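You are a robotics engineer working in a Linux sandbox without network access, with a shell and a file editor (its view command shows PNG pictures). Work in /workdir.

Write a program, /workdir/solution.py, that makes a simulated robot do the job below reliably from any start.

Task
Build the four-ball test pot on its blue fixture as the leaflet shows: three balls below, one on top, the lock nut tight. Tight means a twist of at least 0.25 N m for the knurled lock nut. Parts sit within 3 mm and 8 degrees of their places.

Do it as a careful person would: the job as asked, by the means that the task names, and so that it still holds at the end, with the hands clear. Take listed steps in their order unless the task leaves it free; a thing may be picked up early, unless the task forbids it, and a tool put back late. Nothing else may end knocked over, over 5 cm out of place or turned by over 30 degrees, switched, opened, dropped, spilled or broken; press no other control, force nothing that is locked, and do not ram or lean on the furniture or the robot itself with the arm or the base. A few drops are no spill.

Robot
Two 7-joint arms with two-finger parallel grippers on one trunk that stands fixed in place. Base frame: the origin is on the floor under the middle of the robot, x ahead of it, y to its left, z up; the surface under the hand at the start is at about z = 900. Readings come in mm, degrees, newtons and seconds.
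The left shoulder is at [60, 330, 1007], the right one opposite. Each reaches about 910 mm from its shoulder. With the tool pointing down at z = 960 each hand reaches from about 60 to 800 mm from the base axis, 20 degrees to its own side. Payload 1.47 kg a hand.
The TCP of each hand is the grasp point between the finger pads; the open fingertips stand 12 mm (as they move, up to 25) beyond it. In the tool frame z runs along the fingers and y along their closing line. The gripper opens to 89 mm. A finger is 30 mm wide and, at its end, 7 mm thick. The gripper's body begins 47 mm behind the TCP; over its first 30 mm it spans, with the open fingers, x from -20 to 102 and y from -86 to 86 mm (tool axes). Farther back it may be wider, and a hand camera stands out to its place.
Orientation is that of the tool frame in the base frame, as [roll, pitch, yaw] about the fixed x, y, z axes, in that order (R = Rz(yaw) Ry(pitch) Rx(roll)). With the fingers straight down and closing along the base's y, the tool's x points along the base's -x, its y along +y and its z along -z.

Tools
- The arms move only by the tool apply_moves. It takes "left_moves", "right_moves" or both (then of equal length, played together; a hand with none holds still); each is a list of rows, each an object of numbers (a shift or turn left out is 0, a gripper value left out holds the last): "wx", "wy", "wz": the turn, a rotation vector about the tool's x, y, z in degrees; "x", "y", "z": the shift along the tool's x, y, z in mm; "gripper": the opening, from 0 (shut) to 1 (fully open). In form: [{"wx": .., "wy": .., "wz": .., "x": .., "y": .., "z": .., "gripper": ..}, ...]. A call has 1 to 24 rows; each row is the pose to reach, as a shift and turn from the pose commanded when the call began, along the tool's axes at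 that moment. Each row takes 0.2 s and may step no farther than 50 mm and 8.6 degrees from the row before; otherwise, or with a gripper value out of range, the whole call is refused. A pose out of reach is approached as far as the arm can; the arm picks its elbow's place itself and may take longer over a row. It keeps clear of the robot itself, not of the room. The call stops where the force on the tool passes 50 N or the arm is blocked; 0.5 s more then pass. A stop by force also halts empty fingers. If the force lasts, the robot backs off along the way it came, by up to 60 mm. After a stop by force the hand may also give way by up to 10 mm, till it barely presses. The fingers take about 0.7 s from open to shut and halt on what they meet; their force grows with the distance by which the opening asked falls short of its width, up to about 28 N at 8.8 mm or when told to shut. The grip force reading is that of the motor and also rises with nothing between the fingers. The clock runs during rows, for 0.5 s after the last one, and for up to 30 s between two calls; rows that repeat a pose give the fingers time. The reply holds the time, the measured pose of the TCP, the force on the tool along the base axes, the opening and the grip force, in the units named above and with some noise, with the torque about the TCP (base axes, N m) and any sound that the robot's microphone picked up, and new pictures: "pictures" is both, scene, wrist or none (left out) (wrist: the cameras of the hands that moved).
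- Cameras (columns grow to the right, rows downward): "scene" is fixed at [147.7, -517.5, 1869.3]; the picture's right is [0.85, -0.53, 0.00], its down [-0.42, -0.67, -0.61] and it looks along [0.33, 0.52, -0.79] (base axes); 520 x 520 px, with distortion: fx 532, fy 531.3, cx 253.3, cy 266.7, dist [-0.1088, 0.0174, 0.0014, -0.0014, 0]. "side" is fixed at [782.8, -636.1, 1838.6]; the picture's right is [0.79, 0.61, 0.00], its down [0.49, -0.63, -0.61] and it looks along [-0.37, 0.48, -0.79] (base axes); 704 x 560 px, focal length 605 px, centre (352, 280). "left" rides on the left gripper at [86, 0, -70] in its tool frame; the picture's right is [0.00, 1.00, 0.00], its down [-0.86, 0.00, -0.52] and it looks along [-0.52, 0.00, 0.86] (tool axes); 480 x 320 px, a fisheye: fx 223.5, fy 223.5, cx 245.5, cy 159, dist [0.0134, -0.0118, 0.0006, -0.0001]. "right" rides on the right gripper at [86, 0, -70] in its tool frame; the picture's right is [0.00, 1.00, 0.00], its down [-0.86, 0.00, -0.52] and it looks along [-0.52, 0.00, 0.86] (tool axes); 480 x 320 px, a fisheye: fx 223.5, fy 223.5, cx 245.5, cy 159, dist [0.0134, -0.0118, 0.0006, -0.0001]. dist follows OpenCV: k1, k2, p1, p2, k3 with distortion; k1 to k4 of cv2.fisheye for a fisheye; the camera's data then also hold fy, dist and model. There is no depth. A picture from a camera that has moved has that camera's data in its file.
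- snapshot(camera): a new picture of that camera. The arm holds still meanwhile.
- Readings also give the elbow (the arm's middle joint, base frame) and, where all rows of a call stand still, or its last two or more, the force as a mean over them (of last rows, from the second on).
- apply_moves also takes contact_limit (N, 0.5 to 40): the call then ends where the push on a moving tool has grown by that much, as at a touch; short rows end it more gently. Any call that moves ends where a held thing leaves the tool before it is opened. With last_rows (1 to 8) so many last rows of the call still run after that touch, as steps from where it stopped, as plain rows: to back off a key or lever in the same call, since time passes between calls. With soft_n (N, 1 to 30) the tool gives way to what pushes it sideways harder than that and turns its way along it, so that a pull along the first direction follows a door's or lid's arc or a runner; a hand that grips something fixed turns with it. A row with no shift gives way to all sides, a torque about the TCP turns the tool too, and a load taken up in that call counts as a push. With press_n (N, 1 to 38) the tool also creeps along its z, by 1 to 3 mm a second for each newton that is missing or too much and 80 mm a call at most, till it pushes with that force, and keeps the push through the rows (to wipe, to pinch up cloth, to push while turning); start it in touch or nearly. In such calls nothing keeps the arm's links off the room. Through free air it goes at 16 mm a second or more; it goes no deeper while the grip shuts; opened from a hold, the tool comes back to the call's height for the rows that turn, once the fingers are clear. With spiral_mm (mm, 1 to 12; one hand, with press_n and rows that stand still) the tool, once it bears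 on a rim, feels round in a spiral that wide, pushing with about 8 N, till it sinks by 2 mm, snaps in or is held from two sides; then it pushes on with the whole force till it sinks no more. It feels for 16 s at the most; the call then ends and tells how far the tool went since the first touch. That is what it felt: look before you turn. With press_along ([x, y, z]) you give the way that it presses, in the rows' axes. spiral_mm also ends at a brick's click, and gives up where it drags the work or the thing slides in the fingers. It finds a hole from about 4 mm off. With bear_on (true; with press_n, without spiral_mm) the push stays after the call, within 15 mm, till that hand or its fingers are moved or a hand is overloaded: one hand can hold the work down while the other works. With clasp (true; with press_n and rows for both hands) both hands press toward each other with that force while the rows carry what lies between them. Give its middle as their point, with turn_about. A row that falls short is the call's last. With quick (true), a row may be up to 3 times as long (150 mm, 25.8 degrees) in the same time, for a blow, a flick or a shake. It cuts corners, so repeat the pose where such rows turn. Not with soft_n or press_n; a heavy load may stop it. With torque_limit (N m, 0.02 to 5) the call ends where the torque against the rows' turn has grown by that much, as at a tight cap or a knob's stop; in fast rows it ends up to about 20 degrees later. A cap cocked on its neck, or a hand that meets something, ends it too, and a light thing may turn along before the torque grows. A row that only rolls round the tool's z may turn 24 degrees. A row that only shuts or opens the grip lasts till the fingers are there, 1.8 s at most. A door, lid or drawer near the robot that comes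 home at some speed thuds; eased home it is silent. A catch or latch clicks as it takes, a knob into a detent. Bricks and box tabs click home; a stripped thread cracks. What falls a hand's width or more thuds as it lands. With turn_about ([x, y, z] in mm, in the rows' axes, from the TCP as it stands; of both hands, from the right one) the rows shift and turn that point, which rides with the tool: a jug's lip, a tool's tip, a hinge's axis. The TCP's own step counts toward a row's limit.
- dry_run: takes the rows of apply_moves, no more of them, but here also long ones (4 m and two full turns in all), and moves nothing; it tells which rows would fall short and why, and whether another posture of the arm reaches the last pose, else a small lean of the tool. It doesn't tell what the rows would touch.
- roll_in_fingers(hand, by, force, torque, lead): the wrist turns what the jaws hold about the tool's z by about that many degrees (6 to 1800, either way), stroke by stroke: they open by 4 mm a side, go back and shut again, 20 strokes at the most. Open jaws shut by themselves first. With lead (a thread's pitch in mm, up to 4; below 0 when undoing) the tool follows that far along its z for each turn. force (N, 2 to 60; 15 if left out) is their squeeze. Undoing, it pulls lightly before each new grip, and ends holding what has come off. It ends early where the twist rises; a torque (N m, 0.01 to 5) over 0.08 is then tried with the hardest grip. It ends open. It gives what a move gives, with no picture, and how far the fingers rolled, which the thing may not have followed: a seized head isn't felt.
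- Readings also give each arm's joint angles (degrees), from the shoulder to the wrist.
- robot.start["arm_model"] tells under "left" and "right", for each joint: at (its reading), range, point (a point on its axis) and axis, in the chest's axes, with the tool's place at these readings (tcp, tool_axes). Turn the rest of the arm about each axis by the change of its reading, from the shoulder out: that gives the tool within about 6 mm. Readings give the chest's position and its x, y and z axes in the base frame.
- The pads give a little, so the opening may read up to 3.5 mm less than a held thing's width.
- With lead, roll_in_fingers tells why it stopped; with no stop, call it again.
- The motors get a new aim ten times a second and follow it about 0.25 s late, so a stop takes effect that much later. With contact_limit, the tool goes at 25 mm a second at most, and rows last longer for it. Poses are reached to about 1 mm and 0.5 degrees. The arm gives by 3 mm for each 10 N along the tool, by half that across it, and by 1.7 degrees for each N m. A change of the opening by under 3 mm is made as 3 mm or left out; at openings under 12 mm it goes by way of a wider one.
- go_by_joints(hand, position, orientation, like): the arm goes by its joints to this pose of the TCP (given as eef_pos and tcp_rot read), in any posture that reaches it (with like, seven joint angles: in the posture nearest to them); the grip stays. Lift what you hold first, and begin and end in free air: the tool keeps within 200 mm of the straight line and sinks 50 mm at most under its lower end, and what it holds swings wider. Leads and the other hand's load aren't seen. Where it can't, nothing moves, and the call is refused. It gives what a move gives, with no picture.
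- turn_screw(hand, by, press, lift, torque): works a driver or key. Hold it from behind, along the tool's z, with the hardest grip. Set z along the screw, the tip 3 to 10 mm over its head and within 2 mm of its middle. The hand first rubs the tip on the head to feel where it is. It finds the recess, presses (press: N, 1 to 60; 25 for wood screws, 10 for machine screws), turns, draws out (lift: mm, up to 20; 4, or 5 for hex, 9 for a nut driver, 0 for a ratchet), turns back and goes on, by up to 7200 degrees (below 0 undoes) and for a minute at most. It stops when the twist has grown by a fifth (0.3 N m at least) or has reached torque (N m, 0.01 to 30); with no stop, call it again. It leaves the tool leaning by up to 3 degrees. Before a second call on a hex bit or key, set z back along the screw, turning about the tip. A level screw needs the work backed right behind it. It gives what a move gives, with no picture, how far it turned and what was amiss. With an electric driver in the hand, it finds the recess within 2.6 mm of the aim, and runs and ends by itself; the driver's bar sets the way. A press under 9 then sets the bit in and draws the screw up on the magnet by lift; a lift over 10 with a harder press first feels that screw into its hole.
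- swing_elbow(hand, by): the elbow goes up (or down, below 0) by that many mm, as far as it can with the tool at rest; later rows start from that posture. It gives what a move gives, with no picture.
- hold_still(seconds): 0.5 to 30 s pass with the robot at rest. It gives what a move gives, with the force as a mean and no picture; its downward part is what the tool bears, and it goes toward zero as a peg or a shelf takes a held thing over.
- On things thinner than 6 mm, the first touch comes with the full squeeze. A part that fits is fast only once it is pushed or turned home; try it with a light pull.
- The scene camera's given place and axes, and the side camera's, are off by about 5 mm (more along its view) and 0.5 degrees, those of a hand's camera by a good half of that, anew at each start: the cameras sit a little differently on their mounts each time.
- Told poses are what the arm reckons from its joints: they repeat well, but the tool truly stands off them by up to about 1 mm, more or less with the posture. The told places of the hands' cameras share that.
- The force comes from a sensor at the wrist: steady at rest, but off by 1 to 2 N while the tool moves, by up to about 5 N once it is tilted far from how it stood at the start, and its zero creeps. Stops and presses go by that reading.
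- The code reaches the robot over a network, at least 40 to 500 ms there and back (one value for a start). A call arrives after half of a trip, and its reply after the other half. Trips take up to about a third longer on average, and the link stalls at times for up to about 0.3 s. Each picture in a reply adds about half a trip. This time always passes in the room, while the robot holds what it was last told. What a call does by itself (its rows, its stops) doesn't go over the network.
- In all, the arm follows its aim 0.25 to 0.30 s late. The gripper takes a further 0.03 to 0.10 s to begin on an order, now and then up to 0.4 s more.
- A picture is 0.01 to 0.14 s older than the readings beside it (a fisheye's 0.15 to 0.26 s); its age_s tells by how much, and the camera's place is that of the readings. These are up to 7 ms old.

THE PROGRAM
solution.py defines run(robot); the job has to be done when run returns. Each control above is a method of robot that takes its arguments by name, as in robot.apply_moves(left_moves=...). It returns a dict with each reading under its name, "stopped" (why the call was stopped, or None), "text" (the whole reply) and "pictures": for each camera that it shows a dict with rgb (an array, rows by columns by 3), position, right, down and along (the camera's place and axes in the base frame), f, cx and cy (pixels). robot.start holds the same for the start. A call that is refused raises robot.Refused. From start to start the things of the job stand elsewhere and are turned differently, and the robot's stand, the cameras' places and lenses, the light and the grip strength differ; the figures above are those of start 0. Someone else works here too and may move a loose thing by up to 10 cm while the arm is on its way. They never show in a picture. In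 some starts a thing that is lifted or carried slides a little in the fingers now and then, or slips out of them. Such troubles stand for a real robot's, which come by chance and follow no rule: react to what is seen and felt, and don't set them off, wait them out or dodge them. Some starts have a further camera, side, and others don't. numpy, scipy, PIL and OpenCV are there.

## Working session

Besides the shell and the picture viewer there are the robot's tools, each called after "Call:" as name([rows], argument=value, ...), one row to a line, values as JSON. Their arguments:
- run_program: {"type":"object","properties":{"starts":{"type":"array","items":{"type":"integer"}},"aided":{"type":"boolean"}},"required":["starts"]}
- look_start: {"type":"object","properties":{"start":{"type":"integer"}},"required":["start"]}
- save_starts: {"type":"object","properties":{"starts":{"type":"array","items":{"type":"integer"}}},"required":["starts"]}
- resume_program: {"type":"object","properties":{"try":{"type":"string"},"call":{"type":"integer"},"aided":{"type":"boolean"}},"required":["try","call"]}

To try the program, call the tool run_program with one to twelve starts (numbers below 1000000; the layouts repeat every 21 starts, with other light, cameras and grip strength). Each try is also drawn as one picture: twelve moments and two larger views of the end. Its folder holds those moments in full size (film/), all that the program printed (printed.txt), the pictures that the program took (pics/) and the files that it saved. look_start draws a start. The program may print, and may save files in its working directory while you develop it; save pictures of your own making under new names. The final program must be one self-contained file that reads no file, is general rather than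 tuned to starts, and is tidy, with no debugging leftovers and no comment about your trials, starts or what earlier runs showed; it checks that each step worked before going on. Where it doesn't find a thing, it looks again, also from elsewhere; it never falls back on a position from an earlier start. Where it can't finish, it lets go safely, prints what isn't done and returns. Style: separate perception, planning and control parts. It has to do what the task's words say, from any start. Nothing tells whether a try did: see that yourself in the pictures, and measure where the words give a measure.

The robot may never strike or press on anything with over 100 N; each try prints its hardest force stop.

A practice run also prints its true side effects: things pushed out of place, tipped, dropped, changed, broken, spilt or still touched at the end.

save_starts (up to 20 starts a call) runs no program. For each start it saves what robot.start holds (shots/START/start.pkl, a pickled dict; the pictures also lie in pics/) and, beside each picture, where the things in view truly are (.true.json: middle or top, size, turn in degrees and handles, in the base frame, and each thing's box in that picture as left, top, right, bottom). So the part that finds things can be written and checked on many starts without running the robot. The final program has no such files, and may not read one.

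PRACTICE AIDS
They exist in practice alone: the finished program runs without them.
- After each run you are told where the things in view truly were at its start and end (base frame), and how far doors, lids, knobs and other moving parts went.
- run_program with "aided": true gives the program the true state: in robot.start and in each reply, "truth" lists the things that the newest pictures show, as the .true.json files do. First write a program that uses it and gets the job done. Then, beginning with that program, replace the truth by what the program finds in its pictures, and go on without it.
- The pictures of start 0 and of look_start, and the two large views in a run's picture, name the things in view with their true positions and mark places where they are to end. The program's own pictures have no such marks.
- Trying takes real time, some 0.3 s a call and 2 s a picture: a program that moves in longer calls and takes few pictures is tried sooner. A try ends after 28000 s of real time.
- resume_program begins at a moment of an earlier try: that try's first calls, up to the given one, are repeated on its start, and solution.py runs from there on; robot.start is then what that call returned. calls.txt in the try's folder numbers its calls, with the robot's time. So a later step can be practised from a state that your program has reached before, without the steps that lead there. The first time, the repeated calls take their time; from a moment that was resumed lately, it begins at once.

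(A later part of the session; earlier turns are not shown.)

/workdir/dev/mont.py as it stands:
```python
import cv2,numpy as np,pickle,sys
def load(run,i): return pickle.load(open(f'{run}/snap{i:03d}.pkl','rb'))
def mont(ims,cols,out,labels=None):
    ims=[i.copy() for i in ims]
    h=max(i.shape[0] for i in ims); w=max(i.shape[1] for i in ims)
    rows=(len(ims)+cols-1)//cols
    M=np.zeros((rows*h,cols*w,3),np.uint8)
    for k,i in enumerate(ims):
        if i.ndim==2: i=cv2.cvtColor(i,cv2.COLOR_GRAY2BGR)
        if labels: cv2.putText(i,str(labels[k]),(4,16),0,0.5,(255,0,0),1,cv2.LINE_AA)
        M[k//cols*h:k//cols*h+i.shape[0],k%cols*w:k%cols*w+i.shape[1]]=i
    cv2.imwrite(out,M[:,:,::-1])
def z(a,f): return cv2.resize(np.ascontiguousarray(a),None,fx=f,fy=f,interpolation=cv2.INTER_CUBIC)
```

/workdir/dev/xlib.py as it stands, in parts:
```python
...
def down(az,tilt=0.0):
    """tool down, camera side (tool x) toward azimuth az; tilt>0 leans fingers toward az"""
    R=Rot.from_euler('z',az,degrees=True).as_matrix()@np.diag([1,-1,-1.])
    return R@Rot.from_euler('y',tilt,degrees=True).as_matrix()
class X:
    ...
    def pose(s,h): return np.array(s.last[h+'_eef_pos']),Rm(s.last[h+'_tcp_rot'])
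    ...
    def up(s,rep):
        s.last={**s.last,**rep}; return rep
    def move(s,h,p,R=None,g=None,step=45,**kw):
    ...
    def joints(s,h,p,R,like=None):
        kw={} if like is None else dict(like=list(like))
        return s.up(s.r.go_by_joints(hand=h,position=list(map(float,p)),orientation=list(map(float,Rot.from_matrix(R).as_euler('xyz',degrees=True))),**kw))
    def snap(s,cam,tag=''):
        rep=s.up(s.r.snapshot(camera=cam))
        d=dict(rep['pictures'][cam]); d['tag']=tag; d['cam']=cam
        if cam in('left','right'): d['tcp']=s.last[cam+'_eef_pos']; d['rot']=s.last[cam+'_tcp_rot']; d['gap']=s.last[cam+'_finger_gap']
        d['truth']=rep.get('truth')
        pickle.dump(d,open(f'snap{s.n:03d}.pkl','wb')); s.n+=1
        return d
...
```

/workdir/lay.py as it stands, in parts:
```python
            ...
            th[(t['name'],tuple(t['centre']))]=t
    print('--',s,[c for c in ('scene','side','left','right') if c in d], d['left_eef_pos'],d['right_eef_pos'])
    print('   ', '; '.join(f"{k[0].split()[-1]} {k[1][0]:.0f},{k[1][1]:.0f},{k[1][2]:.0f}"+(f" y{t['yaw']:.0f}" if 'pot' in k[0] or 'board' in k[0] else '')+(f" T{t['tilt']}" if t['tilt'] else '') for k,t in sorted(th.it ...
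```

View /workdir/v/a.png

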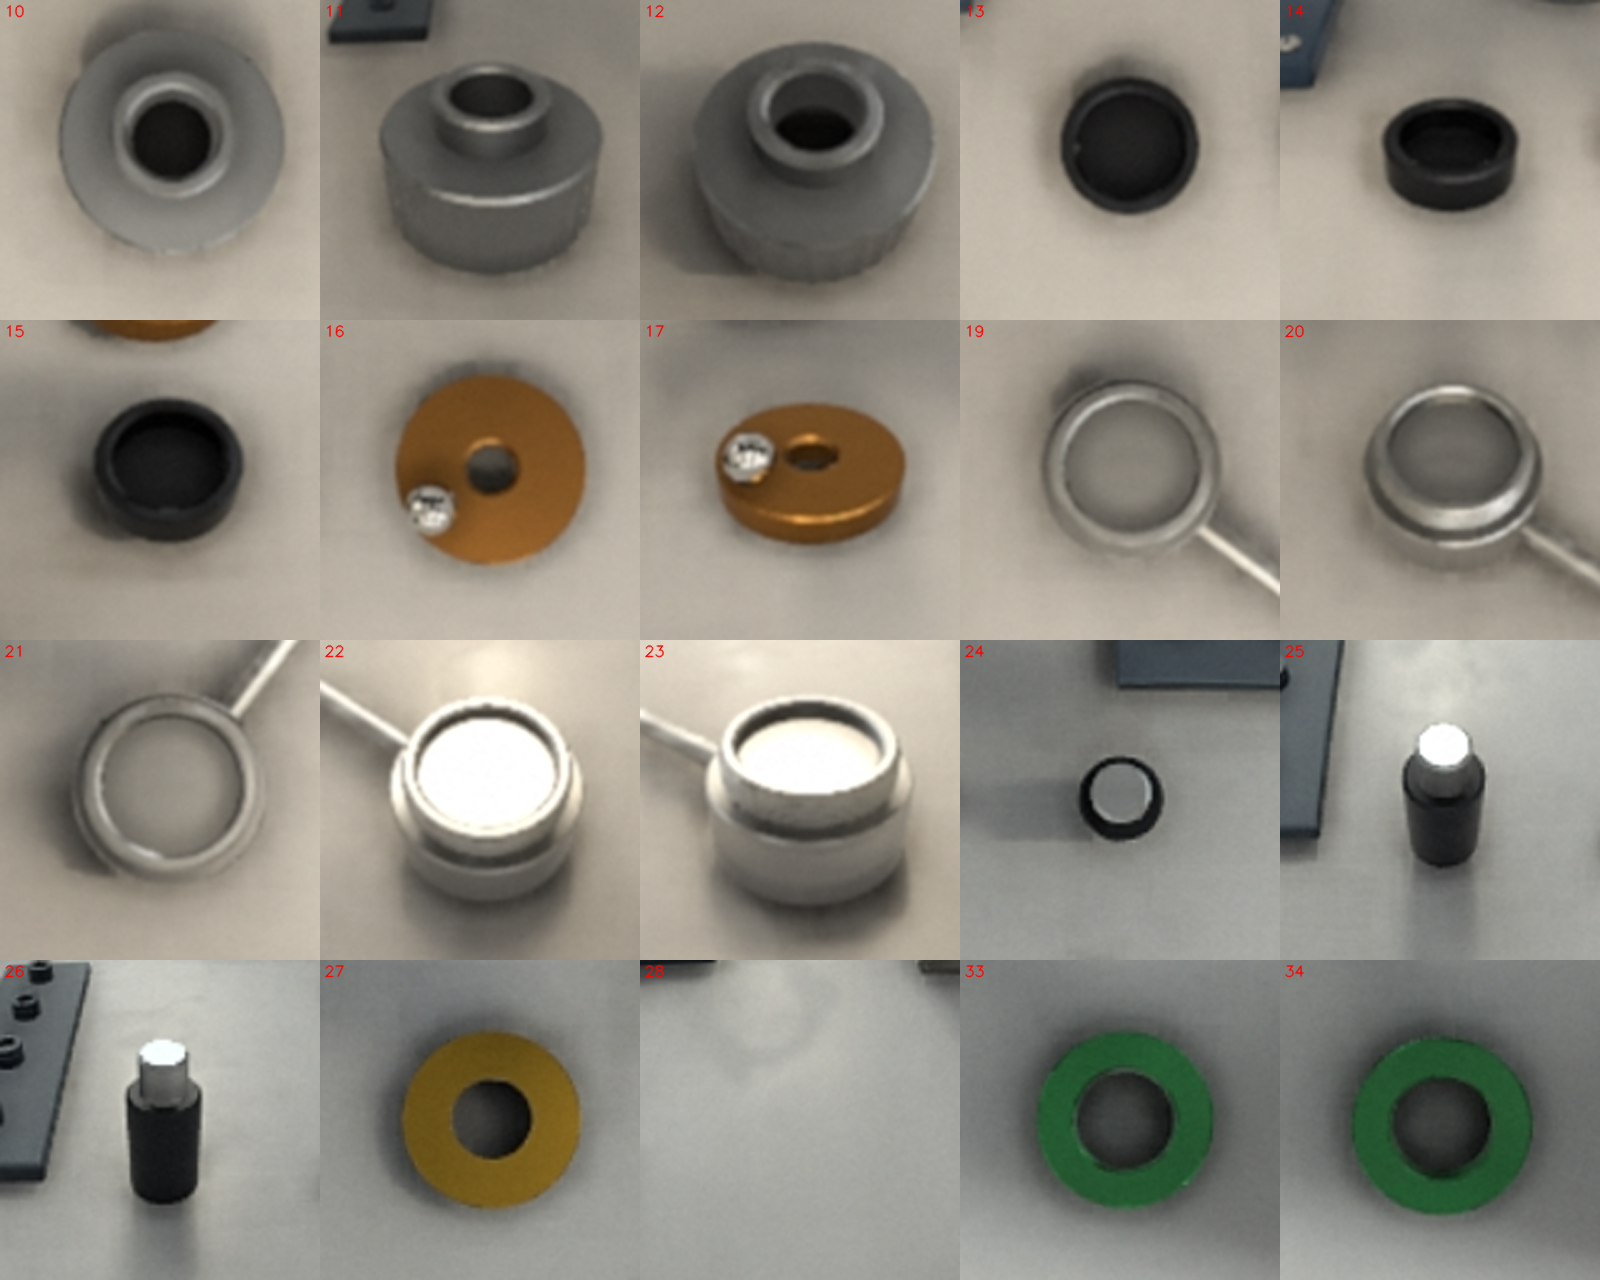

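View /workdir/v/b.png

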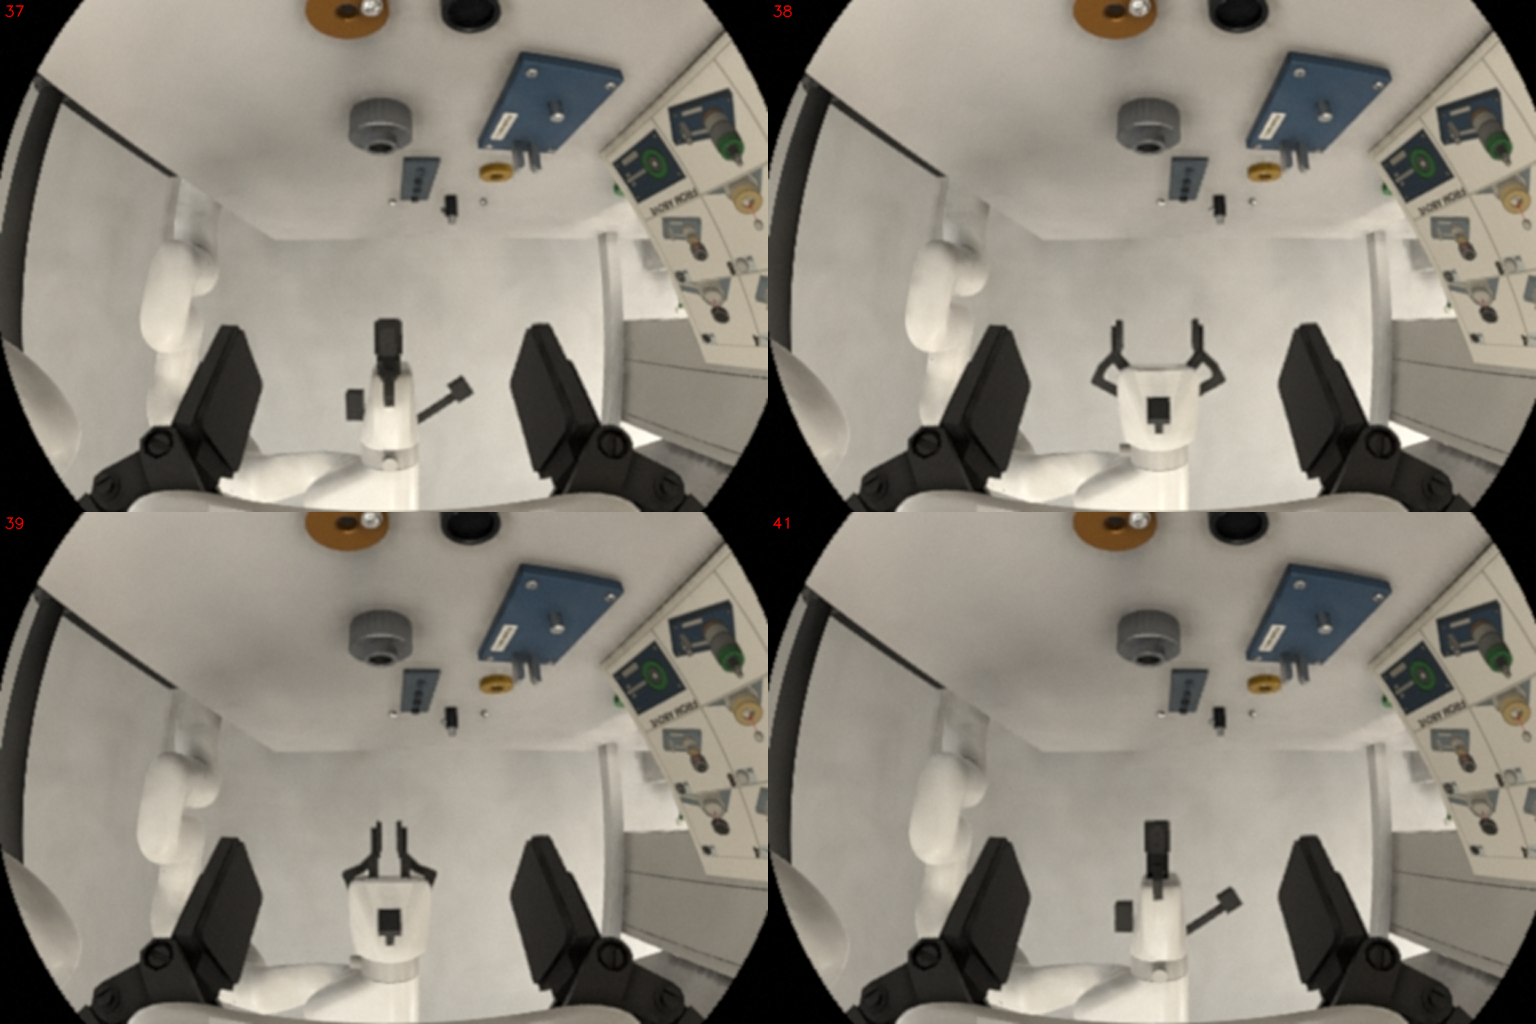

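```bash
cd /workdir; cat > dev/cam0.py <<'E'
import numpy as np, cv2, pickle
from scipy.spatial.transform import Rotation as Rot
from scipy.optimize import least_squares
class Cam:
    def __init__(s,d,corr=np.zeros(6)):
        s.d=d; s.rgb=d['rgb']; s.R0=np.array([d['right'],d['down'],d['along']]).T
        u,_,v=np.linalg.svd(s.R0); s.R0=u@v
        s.p0=np.array(d['position'],float); s.set(corr)
        s.f=d['f']; s.c=np.array([d['cx'],d['cy']]); s.k=np.array(d.get('dist',np.zeros(5))); s.fish=d.get('model')=='fisheye'
    def set(s,c):
        s.p=s.p0+s.R0@c[:3]; s.R=s.R0@Rot.from_rotvec(c[3:],degrees=True).as_matrix(); return s
    def proj(s,P):
        Q=(np.asarray(P,float)-s.p)@s.R
        if s.fish:
            r=np.hypot(Q[...,0],Q[...,1])+1e-9; t=np.arctan2(r,Q[...,2]); t2=t*t; k=s.k
            return s.c+Q[...,:2]*(s.f*t*(1+t2*(k[0]+t2*(k[1]+t2*(k[2]+t2*k[3]))))/r)[...,None]
        x=Q[...,:2]/Q[...,2:]; r2=(x**2).sum(-1,keepdims=True); k=s.k
        return s.c+s.f*x*(1+r2*(k[0]+r2*k[1]))
    def ray(s,uv):
        x=(np.asarray(uv,float)-s.c)/s.f; td=np.linalg.norm(x,axis=-1)+1e-12; t=td.copy(); k=s.k
        for _ in range(6): t2=t*t; t=td/(1+t2*(k[0]+t2*(k[1]+t2*(k[2]+t2*k[3]))))
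        return np.concatenate([x*(np.sin(t)/td)[...,None],np.cos(t)[...,None]],-1)@s.R.T
    def hit(s,uv,z):
        r=s.ray(uv); return s.p+r*((z-s.p[2])/r[...,2])[...,None]
    def warp(s,P):
        uv=s.proj(P).astype(np.float32); return cv2.remap(s.rgb,uv[...,0],uv[...,1],cv2.INTER_CUBIC)
    def ortho(s,c,w,h,res):
        X,Y=np.meshgrid(c[0]-(np.arange(h)-h/2)*res,c[1]-(np.arange(w)-w/2)*res,indexing='ij')
        return s.warp(np.stack([X,Y,np.full_like(X,c[2])],-1))
E
python3 -c "
import sys; sys.path.insert(0,'dev')
from mont import *; from cam0 import *
r='runs/005_start0'
ims=[]
for i in (0,1,4,5,6,9):
    a=Cam(load(r,i)).ortho([580,30,912],720,500,0.25)
    for k in range(0,720,40): a[:6,k]=(255,0,0)
    for k in range(10,500,40): a[k,:6]=(255,0,0)
    ims.append(a)
mont(ims,2,'v/a.png')
"
```

```text
(no output)
```

View /workdir/v/a.png

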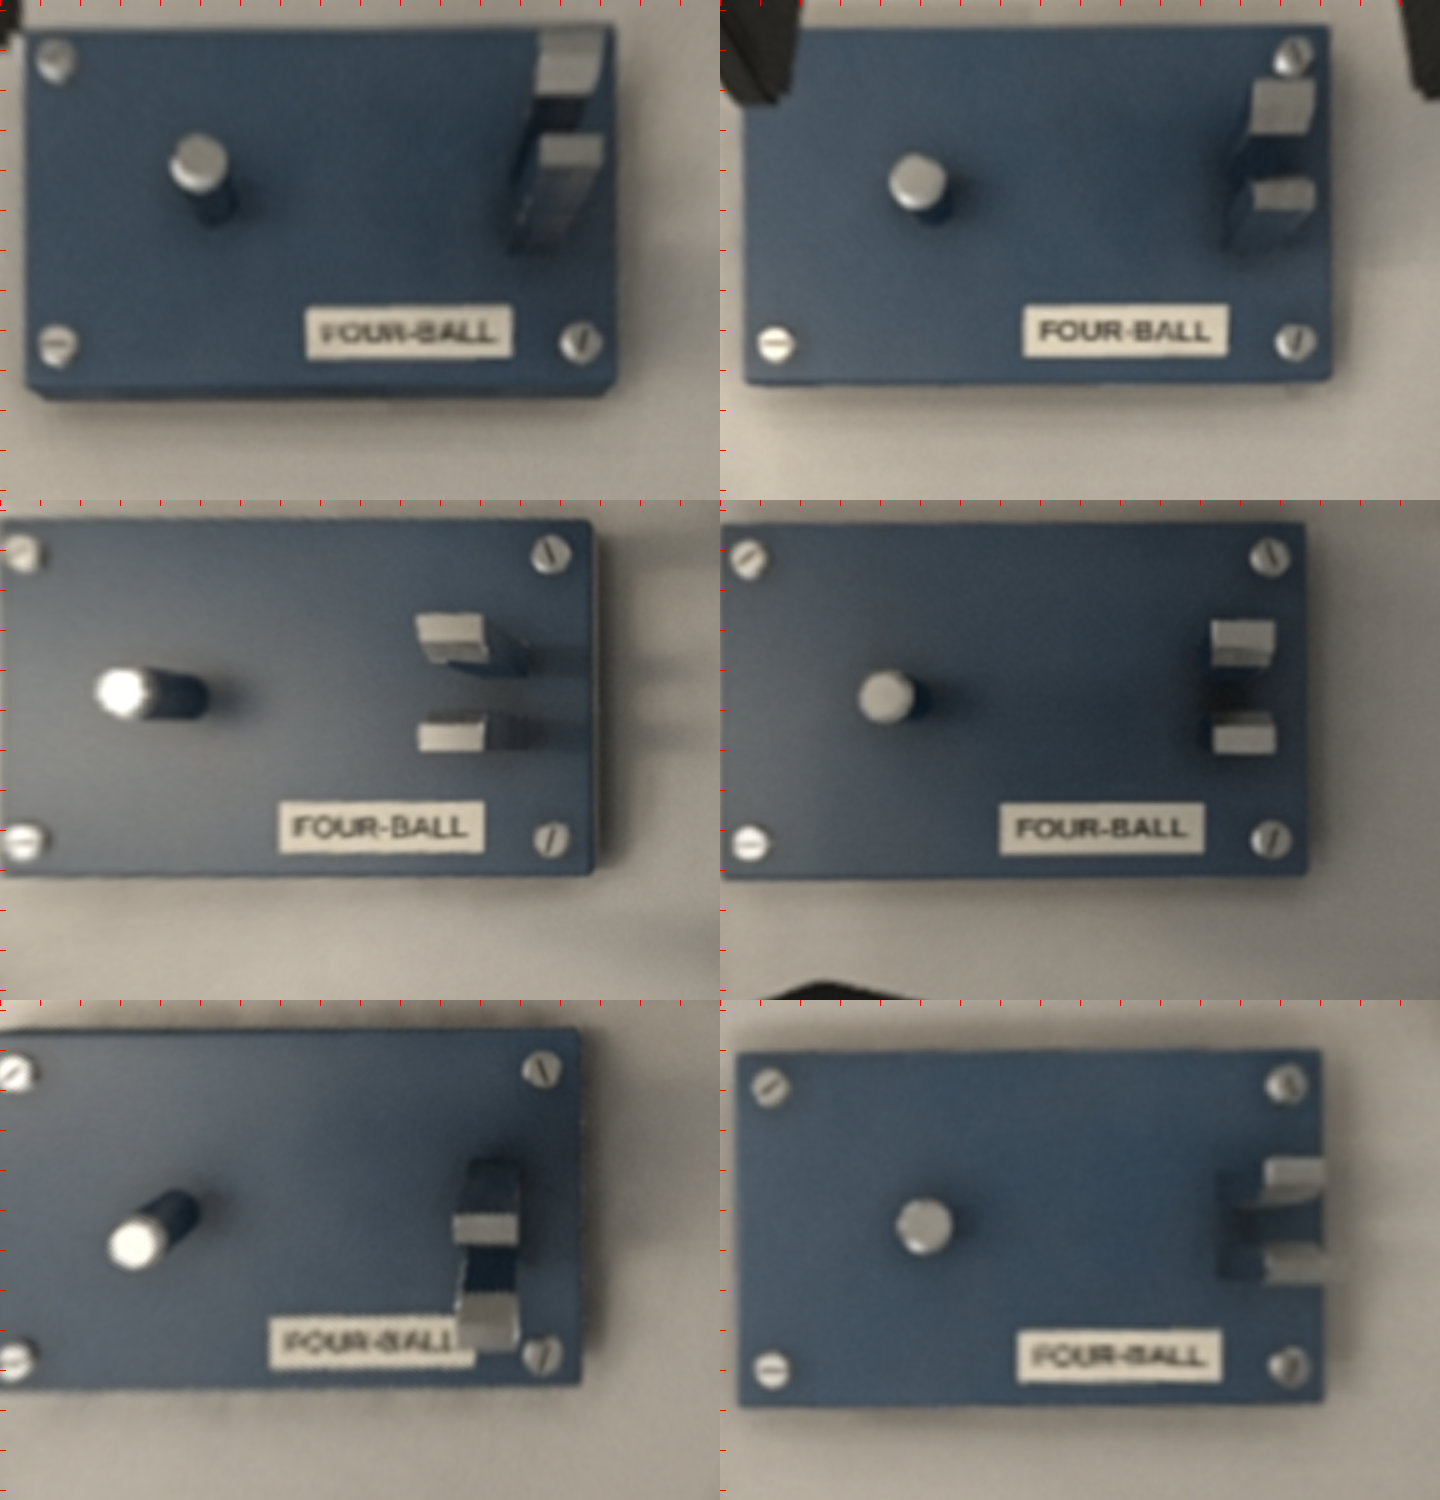

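```bash
cd /workdir; cat > dev/fit0.py <<'E'
import sys; sys.path.insert(0,'/workdir/dev')
from mont import *; from cam0 import *
from scipy.ndimage import map_coordinates
def seg(a,b,n):
    a,b=np.array(a,float),np.array(b,float); t=np.linspace(0.08,0.92,n)[:,None]
    return a+(b-a)*t, np.tile((b-a)/np.linalg.norm(b-a),(n,1))
def circ(c,r,n,a0=0,a1=360):
    a=np.radians(np.linspace(a0,a1,n,endpoint=False)); u=np.stack([np.cos(a),np.sin(a),0*a],1)
    return np.array(c)+r*u, np.stack([-u[:,1],u[:,0],0*a],1)
def measure(cam,P,T,pol,w):
    g=cam.rgb.astype(np.float32).mean(2)
    uv=cam.proj(P); t=cam.proj(P+0.2*T)-uv; t/=np.linalg.norm(t,axis=1,keepdims=True); n=np.stack([t[:,1],-t[:,0]],1)
    s=np.arange(-w-1,w+1.01,0.25)
    pr=0
    for o in (-0.7,0,0.7):
        S=uv[:,None]+s[None,:,None]*n[:,None]+o*t[:,None]
        pr=pr+map_coordinates(g,[S[...,1],S[...,0]],order=1,mode='nearest')/3
    d=(pr[:,6:]-pr[:,:-6])/1.5; s=s[3:-3]
    d=np.where(pol[:,None]==0,np.abs(d),d*pol[:,None])
    i=np.clip(d.argmax(1),1,len(s)-2); k=np.arange(len(i)); a,b,c=d[k,i-1],d[k,i],d[k,i+1]
    off=s[i]+0.25*np.clip(0.5*(a-c)/(a-2*b+c-1e-9),-1,1)
    ok=(b>4)&(b>=a)&(b>=c)&(uv[:,0]>5)&(uv[:,0]<475)&(uv[:,1]>3)&(uv[:,1]<315)
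    return uv+off[:,None]*n,n,ok
G0=dict(u0=-46,u1=102,hv=45,H=12,lu0=24,lu1=76,lv0=-38.5,lv1=-25.5,su0=-38,su1=94,sv=36,sz=1.5,sr=4.5,pz=17,pr=6)
def fixture(g,pose,eye):
    x,y,yaw=pose; R=Rot.from_euler('z',yaw,degrees=True).as_matrix(); o=np.array([x,y,900.]); e=(eye-o)@R
    P=[];T=[];pol=[];lab=[]
    def add(pt,p,l): P.append(pt[0]);T.append(pt[1]);pol.extend([p]*len(pt[0]));lab.extend([l]*len(pt[0]))
    H=g['H']; C=[(g['u0'],-g['hv']),(g['u1'],-g['hv']),(g['u1'],g['hv']),(g['u0'],g['hv'])]
    face=[e[1]<-45,e[0]>102,e[1]>45,e[0]<-46]
    for i in range(4):
        zz=0 if face[i] else H
        add(seg((*C[i],zz),(*C[(i+1)%4],zz),24),-1,0)
    C=[(g['lu0'],g['lv0']),(g['lu1'],g['lv0']),(g['lu1'],g['lv1']),(g['lu0'],g['lv1'])]
    for i in range(4): add(seg((*C[i],H),(*C[(i+1)%4],H),(20,8)[i%2]),1,1)
    for u in (g['su0'],g['su1']):
        for v in (-g['sv'],g['sv']): add(circ((u,v,H+g['sz']),g['sr'],12),1,2)
    add(circ((0,0,H+g['pz']),g['pr'],20),1,3)
    return np.vstack(P)@R.T+o,np.vstack(T)@R.T,np.array(pol),np.array(lab)
if __name__=='__main__':
    r='runs/005_start0'; cams=[Cam(load(r,i)) for i in range(10)]
    keys=list(G0); x=np.r_[np.zeros(6),591,66,-90,[G0[k] for k in keys]]
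    eyes=[c.p.copy() for c in cams]
    for it,w in enumerate((9,7,5,3,2,2,1.5,1.5)):
        g=dict(zip(keys,x[9:])); M=[]
        for c,e in zip(cams,eyes):
            P,T,pol,lab=fixture(g,x[6:9],e); M.append(measure(c.set(x[:6]),P,T,pol,w))
        def res(x,prior=True):
            g=dict(zip(keys,x[9:])); out=[]
            for c,e,(m,n,ok) in zip(cams,eyes,M):
                out.append((((c.set(x[:6]).proj(fixture(g,x[6:9],e)[0])-m)*n).sum(1))[ok])
            if not prior: return out
            return np.concatenate(out+[x[:3]/10,x[3:6]/1,(x[9:]-[G0[k] for k in keys])*(10 if it<3 else 0.1)])
        x=least_squares(res,x,loss='soft_l1' if it<3 else 'cauchy',f_scale=0.5,max_nfev=15).x
        print(w,np.round(x[:9],2),np.round([np.median(np.abs(o)) for o in res(x,False)],2))
    g=dict(zip(keys,np.round(x[9:],2).tolist()));print(g)
    for c,e,(m,n,ok) in zip(cams,eyes,M):
        f=lambda p:(((c.set(x[:6]).proj(fixture(g,p,e)[0])-m)*n).sum(1))[ok]
        s=least_squares(f,x[6:9],loss='cauchy',f_scale=.4); print(np.round(s.x-x[6:9],2),ok.sum(),np.round(np.median(np.abs(s.fun)),2))
    np.save('dev/corrL0.npy',x[:6])
E
python3 dev/fit0.py
```

```text
9 [ 2.0800e+00 -1.6400e+00  1.8700e+00  0.0000e+00  4.2000e-01  5.0000e-01
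  5.8957e+02  7.0830e+01 -9.0160e+01] [0.35 0.84 0.56 0.73 0.45 0.53 0.49 0.89 0.79 0.61]
7 [ 2.6400e+00 -2.8100e+00 -1.9700e+00 -1.3000e-01  3.4000e-01  1.0500e+00
  5.8997e+02  7.1910e+01 -9.0700e+01] [0.45 0.32 0.32 0.5  0.29 0.44 0.48 0.31 0.29 0.26]
5 [ 2.5700e+00 -2.6700e+00 -2.4300e+00 -9.0000e-02  3.8000e-01  9.2000e-01
  5.8992e+02  7.1980e+01 -9.0570e+01] [0.39 0.28 0.29 0.39 0.3  0.49 0.46 0.24 0.21 0.24]
3 [ 2.8800e+00 -2.6200e+00  1.2000e+00 -1.1000e-01  2.6000e-01  1.0400e+00
  5.8981e+02  7.0450e+01 -9.0710e+01] [0.3  0.22 0.3  0.43 0.29 0.45 0.39 0.23 0.17 0.18]
2 [ 2.9000e+00 -2.5500e+00  1.1300e+00 -9.0000e-02  2.6000e-01  1.0500e+00
  5.8983e+02  7.0420e+01 -9.0720e+01] [0.32 0.21 0.27 0.41 0.27 0.42 0.37 0.22 0.17 0.19]
2 [ 2.9000e+00 -2.5500e+00  1.1300e+00 -9.0000e-02  2.5000e-01  1.0500e+00
  5.8983e+02  7.0410e+01 -9.0720e+01] [0.31 0.22 0.27 0.41 0.27 0.42 0.34 0.21 0.17 0.19]
1.5 [ 2.9200e+00 -2.5400e+00  1.1200e+00 -9.0000e-02  2.5000e-01  1.0600e+00
  5.8983e+02  7.0400e+01 -9.0730e+01] [0.31 0.21 0.27 0.41 0.26 0.41 0.33 0.22 0.16 0.19]
1.5 [ 2.9200e+00 -2.5400e+00  1.1300e+00 -9.0000e-02  2.5000e-01  1.0600e+00
  5.8983e+02  7.0400e+01 -9.0730e+01] [0.32 0.22 0.27 0.41 0.26 0.4  0.33 0.22 0.16 0.19]
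{'u0': -47.19, 'u1': 99.05, 'hv': 44.32, 'H': 11.37, 'lu0': 22.68, 'lu1': 73.43, 'lv0': -38.2, 'lv1': -25.67, 'su0': -38.58, 'su1': 90.04, 'sv': 35.11, 'sz': 1.47, 'sr': 4.38, 'pz': 14.38, 'pr': 6.08}
[-0.19 -0.58  0.09] 212 0.28
[0.18 0.05 0.14] 206 0.17
[-0.11 -0.29 -0.03] 208 0.22
[0.23 0.39 0.02] 214 0.2
[-0.06  0.27 -0.01] 210 0.26
[-0.42 -0.09  0.01] 215 0.18
[ 0.37 -0.01 -0.15] 188 0.26
[-0.04 -0.01 -0.03] 212 0.18
[-0.01  0.08  0.01] 212 0.17
[0.05 0.17 0.04] 216 0.16
```

```bash
cd /workdir; sed -i "s|cams=\[Cam(load(r,i)) for i in range(10)\]|cams=[Cam(load(r,i)) for i in list(range(10))+[37]]+[Cam(load('runs/004_start0',i)) for i in (0,1,4,6,7,8,9,10)]|; s|np.zeros(6),591,66,-90|[2.9,-2.5,1,0,0.25,1],590,70.5,-90.6|; s|(9,7,5,3,2,2,1.5,1.5)|(5,4,4,3,2,2,1.5,1.5)|; s|u0=-46,u1=102|u0=-48,u1=100|; s|lu0=24,lu1=76|lu0=23,lu1=74.5|; s|su0=-38,su1=94|su0=-39,su1=91|; s|pz=17|pz=15|" dev/fit0.py; sed -i '1a import numpy as np; np.set_printoptions(suppress=True,linewidth=200)' dev/fit0.py; python3 dev/fit0.py | tail -22
```

```text
1.5 [  2.87  -2.69   0.9   -0.1    0.29   0.3  589.27  70.67 -89.97] [0.36 0.23 0.35 0.32 0.37 0.52 0.38 0.27 0.25 0.2  0.56 0.48 0.26 0.2  0.23 0.27 0.27 0.23 0.26]
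1.5 [  2.88  -2.69   0.9   -0.1    0.29   0.3  589.27  70.66 -89.97] [0.36 0.23 0.35 0.32 0.36 0.52 0.37 0.27 0.25 0.2  0.56 0.48 0.26 0.2  0.23 0.27 0.27 0.23 0.26]
{'u0': -47.29, 'u1': 99.36, 'hv': 44.43, 'H': 11.11, 'lu0': 22.78, 'lu1': 73.59, 'lv0': -38.15, 'lv1': -25.53, 'su0': -38.55, 'su1': 90.11, 'sv': 35.17, 'sz': 1.41, 'sr': 4.45, 'pz': 14.48, 'pr': 6.05}
[-0.19 -0.55  0.1 ] 210 0.2
[0.17 0.11 0.11] 206 0.15
[-0.11 -0.44 -0.02] 211 0.23
[ 0.22  0.42 -0.1 ] 214 0.16
[-0.11  0.28 -0.05] 210 0.3
[-0.54 -0.14 -0.01] 215 0.19
[ 0.33  0.21 -0.09] 188 0.3
[-0.03 -0.02 -0.05] 212 0.26
[ 0.12  0.04 -0.11] 212 0.22
[0.16 0.15 0.01] 216 0.17
[-1.18  0.95  0.15] 199 0.3
[ 0.91 -0.65  0.12] 216 0.22
[-0.25  0.62  0.07] 217 0.16
[-0.    0.19  0.01] 132 0.18
[-0.03 -0.08  0.08] 211 0.22
[-0.01 -0.21 -0.01] 207 0.22
[-0.02  0.41  0.06] 211 0.23
[-0.25  0.09  0.11] 173 0.22
[0.49 0.1  0.06] 181 0.21
```

```bash
cd /workdir; cat > dev/meas0.py <<'E'
import sys; sys.path.insert(0,'/workdir/dev')
from fit0 import *
r='runs/005_start0'; corr=np.load('dev/corrL0.npy')
def over(i,c,circles,cr=corr,w=52,f=5):
    cam=Cam(load(r,i),cr); u=np.round(cam.proj([c[0],c[1],900+max(z for _,z in circles)/2])).astype(int)
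    a=z_(cam.rgb[u[1]-w:u[1]+w,u[0]-w:u[0]+w],f).copy()
    a=np.clip(255*(a/np.percentile(a,99.5))**0.8,0,255).astype(np.uint8)
    for k,(rr,zz) in enumerate(circles):
        for p in (cam.proj(circ((c[0],c[1],900+zz),rr,48)[0])-u+w+0.5)*f-0.5:
            cv2.circle(a,tuple(np.round(p).astype(int)),1,[(255,0,0),(0,255,0),(0,0,255),(255,255,0),(0,255,255),(255,0,255)][k%6],-1)
    return a[::-1,::-1]
z_=z
if __name__=='__main__':
    nut=[(29,0),(29,26),(15,26),(15,36),(10.8,36),(10.8,22)]
    pot=[(27,0),(27,22),(23,22),(23,32),(18.8,32),(18.8,26)]
    cup=[(18,0),(18,12),(14.5,12),(14.5,3)]
    ims=[over(i,(444,19),nut) for i in (10,11,12)]+[over(i,(587.6,254),pot) for i in (21,22,23)]+[over(i,(500,159),cup) for i in (13,14,15)]
    mont(ims,3,'v/a.png')
E
python3 dev/meas0.py
```

```text
(no output)
```

View /workdir/v/a.png

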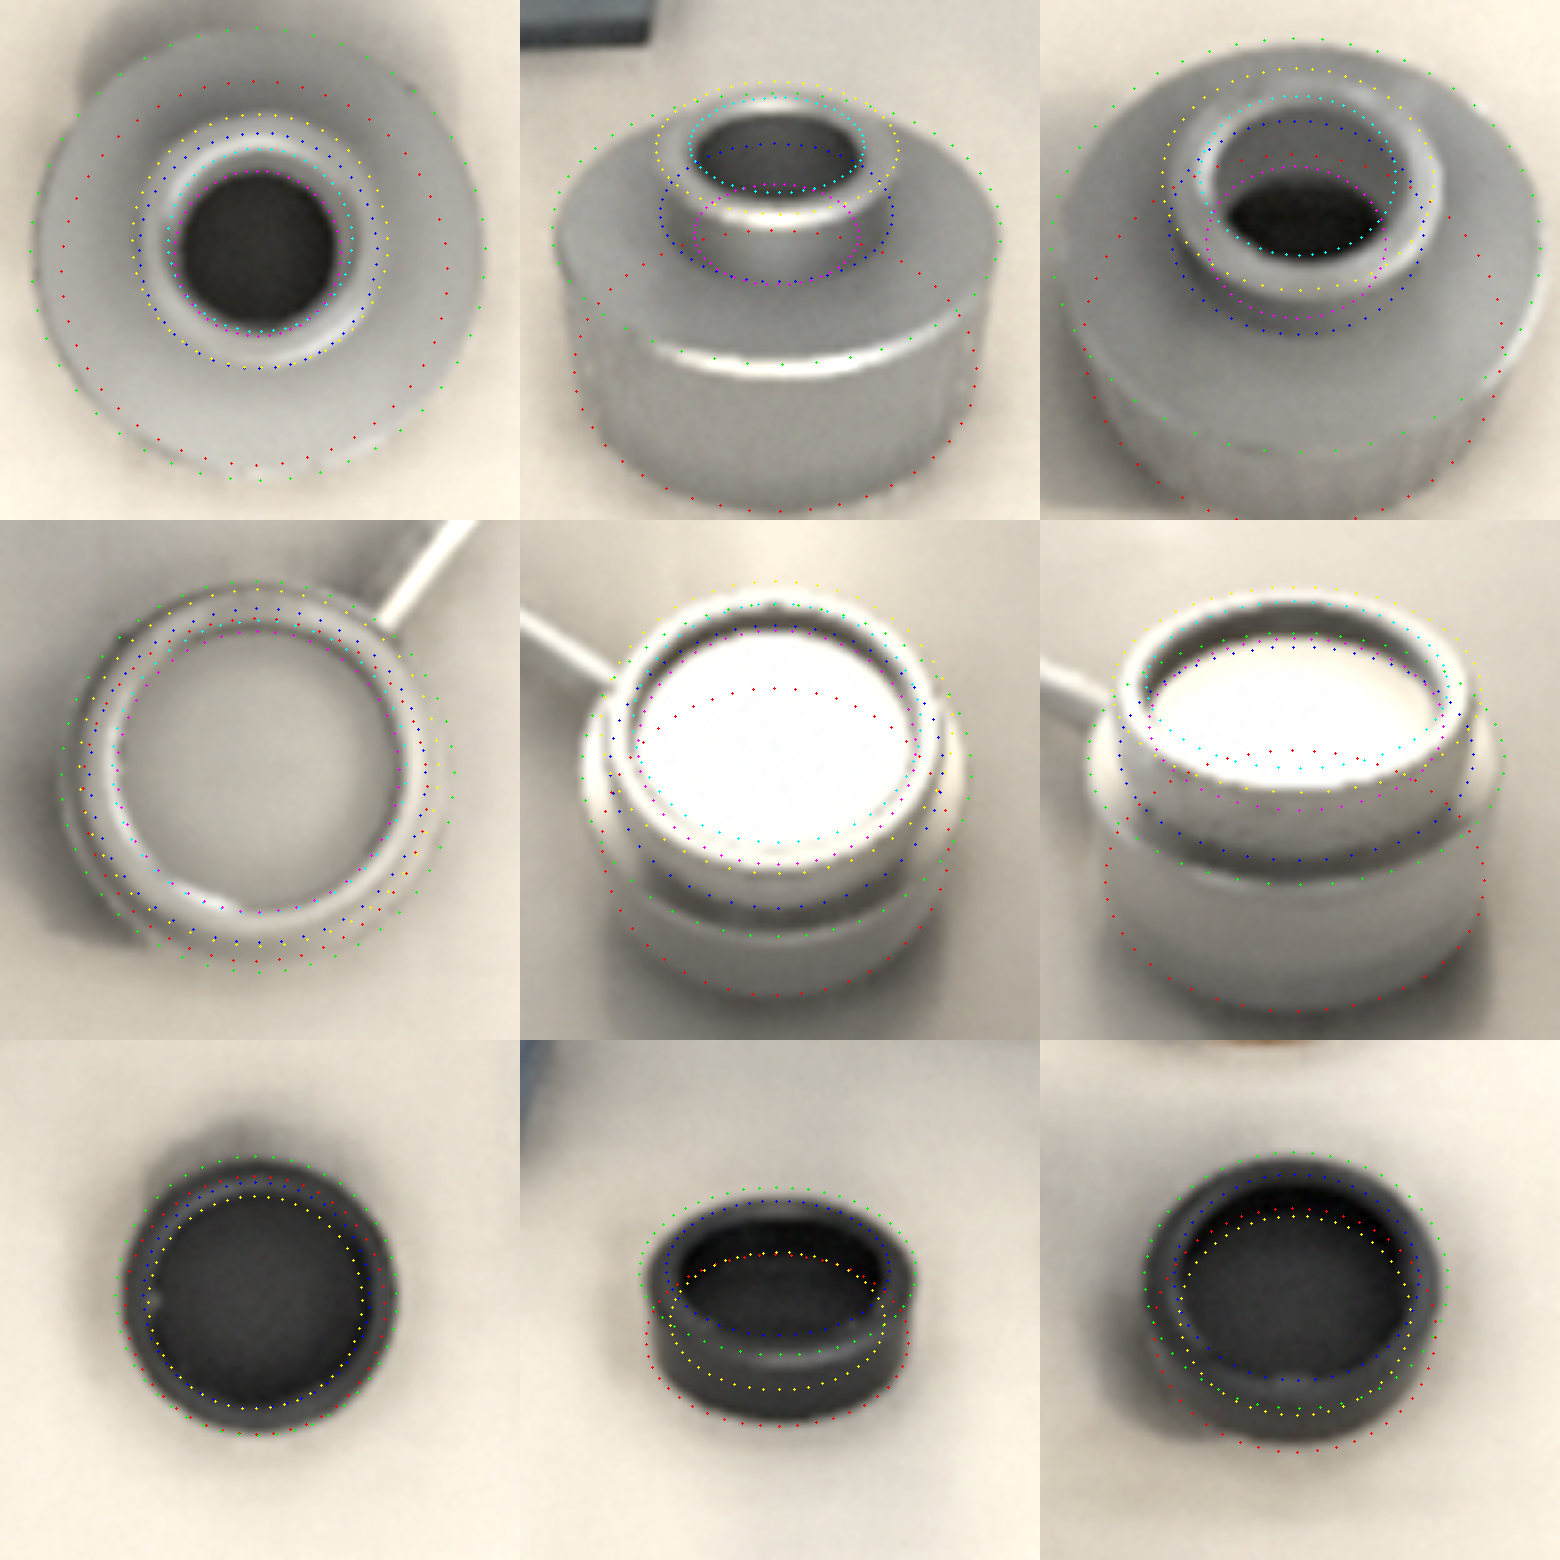

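```bash
cd /workdir; cat > dev/kin0.py <<'E'
import numpy as np
from scipy.spatial.transform import Rotation as Rot
class Kin:
    def __init__(s,start,h):
        m=start['arm_model'][h]; A=np.array(start['chest axes']).T; o=np.array(start['chest position'])
        s.at=np.array(m['at']); s.lim=np.array(m['range']); s.pt=np.array(m['point'])@A.T+o
        s.ax=np.array(m['axis'])@A.T; s.ax/=np.linalg.norm(s.ax,axis=1,keepdims=True)
        s.tcp=A@m['tcp']+o; s.R=Rot.from_matrix(A@np.array(m['tool_axes']).T).as_matrix(); s.sh=s.pt[0]; s.sg=np.sign(s.ax[0,2])
    def fk(s,q):
        n=len(q); R=np.tile(np.eye(3),(n,1,1)); t=np.zeros((n,3)); P=[];A=[]
        for i in range(7):
            P.append(R@s.pt[i]+t); A.append(R@s.ax[i])
            R=R@Rot.from_rotvec(np.outer(q[:,i]-s.at[i],s.ax[i]),degrees=True).as_matrix(); t=P[-1]-R@s.pt[i]
        return R@s.tcp+t,R@s.R,np.stack(P,1),np.stack(A,1)
    def ik(s,p,R):
        p=np.atleast_2d(p); R=R.reshape(-1,3,3); n=len(p)
        w=p-150*R[:,:,2]-s.sh; a=np.degrees(np.arctan2(w[:,1],w[:,0])); az=np.degrees(np.arctan2(R[:,1,1],R[:,0,1]))+90
        q=np.tile([0,15,0,90,0,70,0.],(n,1)); q[:,0]=s.sg*a; q[:,6]=-s.sg*((az-a+180)%360-180)
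        for it in range(40):
            x,Q,P,A=s.fk(q); e=np.c_[(p-x)/300,Rot.from_matrix(R@Q.transpose(0,2,1)).as_rotvec()]
            J=np.concatenate([np.cross(A,x[:,None]-P)/300,A],2).transpose(0,2,1)
            W=np.diag([0,0,1,0,.3,0,0])*(3e-3 if it<30 else 0); H=J.transpose(0,2,1)@J+W+2e-3*np.eye(7)
            d=np.linalg.solve(H,(J.transpose(0,2,1)@e[...,None])-(np.radians(q)@W)[...,None])[...,0]
            q=q+np.clip(np.degrees(d),-15,15); q[:,3]=np.maximum(q[:,3],36); q=np.clip(q,s.lim[:,0]+3,s.lim[:,1]-3)
        return q,np.linalg.norm(e,axis=1)*300
E
cat > solution.py <<'E'
import sys; sys.path.insert(0,'/workdir/dev')
from xlib import *
from kin0 import *
np.set_printoptions(suppress=True,linewidth=200,precision=2)
def run(robot):
    x=X(robot); K={h:Kin(robot.start,h) for h in ('left','right')}
    def jump(h,p,az,tilt):
        R=down(az,tilt); q,e=K[h].ik(np.array(p,float),R); t=time.time(); c=x.last['clock']
        try: r=x.joints(h,p,R,q[0])
        except robot.Refused as ex: print('refused',ex); return
        print(h,p,az,tilt,'e',e,q[0].round(),np.array(x.q(h)).round(),x.pose(h)[0]-p,round(r['clock']-c,1),round(time.time()-t,1),r['stopped'])
    jump('right',[300,-450,1150],0,0)
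    jump('left',[420,330,1100],0,20); x.snap('left')
    jump('left',[420,100,1100],0,20); x.snap('left')
    jump('left',[600,100,1100],0,30); x.snap('left')
    jump('left',[380,80,1000],90,0)
    p0=np.array([380,80,1000.])
    for i in range(3): x.up(robot.hold_still(seconds=0.5)); print('hold',x.pose('left')[0]-p0,x.last['left_tcp_rot'])
    for i in range(3): x.up(robot.apply_moves(left_moves=[{'x':0}])); print('zero',x.pose('left')[0]-p0,x.last['left_tcp_rot'])
    for i in range(5): x.move('left',p0,down(90)); print('corr',x.pose('left')[0]-p0,x.last['left_tcp_rot'])
    for i in range(5): x.up(robot.apply_moves(left_moves=[{'x':0.2}])); print('x.2',x.pose('left')[0]-p0,x.last['left_tcp_rot'])
    for i in range(6): x.up(robot.apply_moves(left_moves=[{'z':10}])); print('z10',x.pose('left')[0]-p0,x.last['left_tcp_rot'])
    for i in range(3): x.move('left',p0-[0,0,60],down(90)); print('corr',x.pose('left')[0]-p0,x.last['left_tcp_rot'])
    for g in (0.25,0.6,1):
        r=x.up(robot.apply_moves(left_moves=[{'gripper':g}])); print(r['left_finger_gap'])
        r=x.up(robot.apply_moves(left_moves=[{'z':k*1.5} for k in range(1,25)],contact_limit=3)); print(r['text'][:330].replace('\n',' | '),r['stopped'])
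        r=x.up(robot.hold_still(seconds=0.5)); print(r['left_eef_pos'],r['left_wrist_force'])
        r=x.up(robot.apply_moves(left_moves=[{'z':0}]*5,press_n=5)); print(r['left_eef_pos'],r['left_wrist_force'],r['stopped'])
        r=x.up(robot.apply_moves(left_moves=[{'z':0}]*5,press_n=15)); print(r['left_eef_pos'],r['left_wrist_force'],r['stopped'])
        x.move('left',p0-[0,0,60],down(90)); print('back',x.pose('left')[0]-p0)
    print(r['text'])
E
```

```text
(no output)
```

Call:
run_program(starts=[0])

```text
start 0: the program ran to its end; ended at 77 s after 51 calls; force stops 0; side effects: none; picture: runs/006_start0/film.png
truly, at the start (base frame, mm): bronze thrust disc middle [427.0, 156.0, 904.0], turned -104.0 degrees; steel ball pot middle [562.0, 274.0, 916.0], turned 142.0 degrees; black ball cup middle [500.0, 159.0, 906.0], turned -74.0 degrees; steel test ball middle [545.0, -282.0, 906.0], turned 102.0 degrees; steel test ball middle [442.0, 166.0, 915.0], turned -57.0 degrees; steel test ball middle [456.0, -235.0, 906.0], turned 167.0 degrees; steel test ball middle [603.0, -230.0, 906.0], turned 18.0 degrees; brass clamp ring middle [662.0, -93.0, 905.0], turned 142.0 degrees; black ball chuck middle [548.0, -223.0, 923.0], turned 54.0 degrees; green splash collar middle [821.0, -130.0, 906.0], turned 126.0 degrees; knurled lock nut middle [444.0, 19.0, 918.0], turned 23.0 degrees; ball board middle [490.0, -150.0, 908.0], turned -90.0 degrees
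truly, at the end (base frame, mm): bronze thrust disc middle [427.0, 156.0, 904.0], turned -104.0 degrees; steel ball pot middle [562.0, 274.0, 916.0], turned 142.0 degrees; black ball cup middle [500.0, 159.0, 906.0], turned -74.0 degrees; steel test ball middle [545.0, -282.0, 906.0], turned 102.0 degrees; steel test ball middle [442.0, 166.0, 915.0], turned -57.0 degrees; steel test ball middle [456.0, -235.0, 906.0], turned 167.0 degrees; steel test ball middle [603.0, -230.0, 906.0], turned 18.0 degrees; brass clamp ring middle [662.0, -93.0, 905.0], turned 142.0 degrees; black ball chuck middle [548.0, -223.0, 923.0], turned 54.0 degrees; green splash collar middle [821.0, -130.0, 906.0], turned 126.0 degrees; knurled lock nut middle [444.0, 19.0, 918.0], turned 23.0 degrees; ball board middle [490.0, -150.0, 908.0], turned -90.0 degrees; leaflet middle [783.0, 181.0, 1033.0], turned -86.0 degrees
49.8, 1149.8] | ri stopped in row 13 (left hand): the force on the tool changed by as much as was asked; the commanded pose now lies on the row's line, as far along as the tool got
[380.4, 79.9, 925.0] [-0.1, 0.1, 0.6]
[380.7, 79.8, 924.9] [-1.5, 1.9, 6.1] None
[380.9, 79.7, 924.6] [-2.4, 5.1, 15.0] None
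back [ -0.6  -0.1 -68.1]
53.6
clock: 58.2 | left_eef_pos: [379.2, 80.4, 922.0] | left_tcp_rot: [179.9, 0.0, 89.9] | left_wrist_force: [-0.2, 0.2, 0.9] | left_moment: [-0.01, 0.04, 0.0] | left_finger_gap: 53.6 | left_grip_force: 0.6 | left_joint angles: [33.3, -9.2, 4.7, 134.7, 0.8, 54.4, 127.3] | left_elbow: [61.8, 324.0, 1305.1] | right_eef_pos: [300.0, -449.8, 1149.8] | right stopped in row 9 (left hand): the force on the tool changed by as much as was asked; the commanded pose now lies on the row's line, as far along as the tool got
[379.3, 80.4, 922.0] [-0.1, 0.1, 0.6]
[379.7, 80.2, 921.8] [-0.5, 3.1, 6.1] None
[380.9, 79.4, 922.4] [-2.7, 4.1, 15.8] None
back [ -1.7   0.4 -68.4]
88.8
clock: 70.4 | left_eef_pos: [378.2, 80.2, 912.0] | left_tcp_rot: [-180.0, -0.1, 89.8] | left_wrist_force: [0.4, 0.1, 0.4] | left_moment: [0.0, 0.06, 0.0] | left_finger_gap: 88.8 | left_grip_force: 0.5 | left_joint angles: [32.9, -8.4, 5.1, 135.6, 0.9, 52.8, 127.3] | left_elbow: [64.9, 321.0, 1304.1] | right_eef_pos: [300.0, -449.8, 1149.8] | right_ stopped in row 16 (left hand): the force on the tool changed by as much as was asked; the commanded pose now lies on the row's line, as far along as the tool got
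[378.2, 80.1, 912.0] [0.1, 0.2, 0.3]
[378.4, 80.0, 911.9] [0.1, 0.6, 5.0] None
[378.5, 80.0, 911.8] [-3.6, 3.9, 15.0] None
back [ -0.4   0.7 -69.1]
clock: 75.4
left_eef_pos: [378.5, 80.0, 911.8]
left_tcp_rot: [-180.0, 0.0, 89.8]
left_wrist_force: [-3.6, 3.9, 15.0]
left_mean force: [-3.19, 3.53, 13.74]
left_moment: [0.11, 0.31, -0.03]
left_finger_gap: 89.2
left_grip_force: 0.9
left_joint angles: [32.9, -8.3, 5.1, 135.5, 1.0, 52.7, 127.1]
left_elbow: [66.0, 321.1, 1304.1]
right_eef_pos: [299.7, -449.8, 1149.9]
right_tcp_rot: [-180.0, 0.0, -0.1]
right_wrist_force: [-0.2, -0.1, 0.1]
right_mean force: [-0.19, -0.1, 0.16]
right_moment: [0.02, -0.03, 0.0]
right_finger_gap: 88.8
right_grip_force: 0.1
right_joint angles: [-24.9, -37.3, -0.9, 119.2, -0.6, 98.1, -25.6]
right_elbow: [-64.0, -273.0, 1271.9]
left joints allow a turn about the tool's z of: [300.0, -50.0]
chest position: [-0.3, -0.0, 1007.1]
chest axes: [[1.0, 0.0, 0.0003], [0.0, 1.0, -0.0001], [-0.0003, 0.0001, 1.0]]
```

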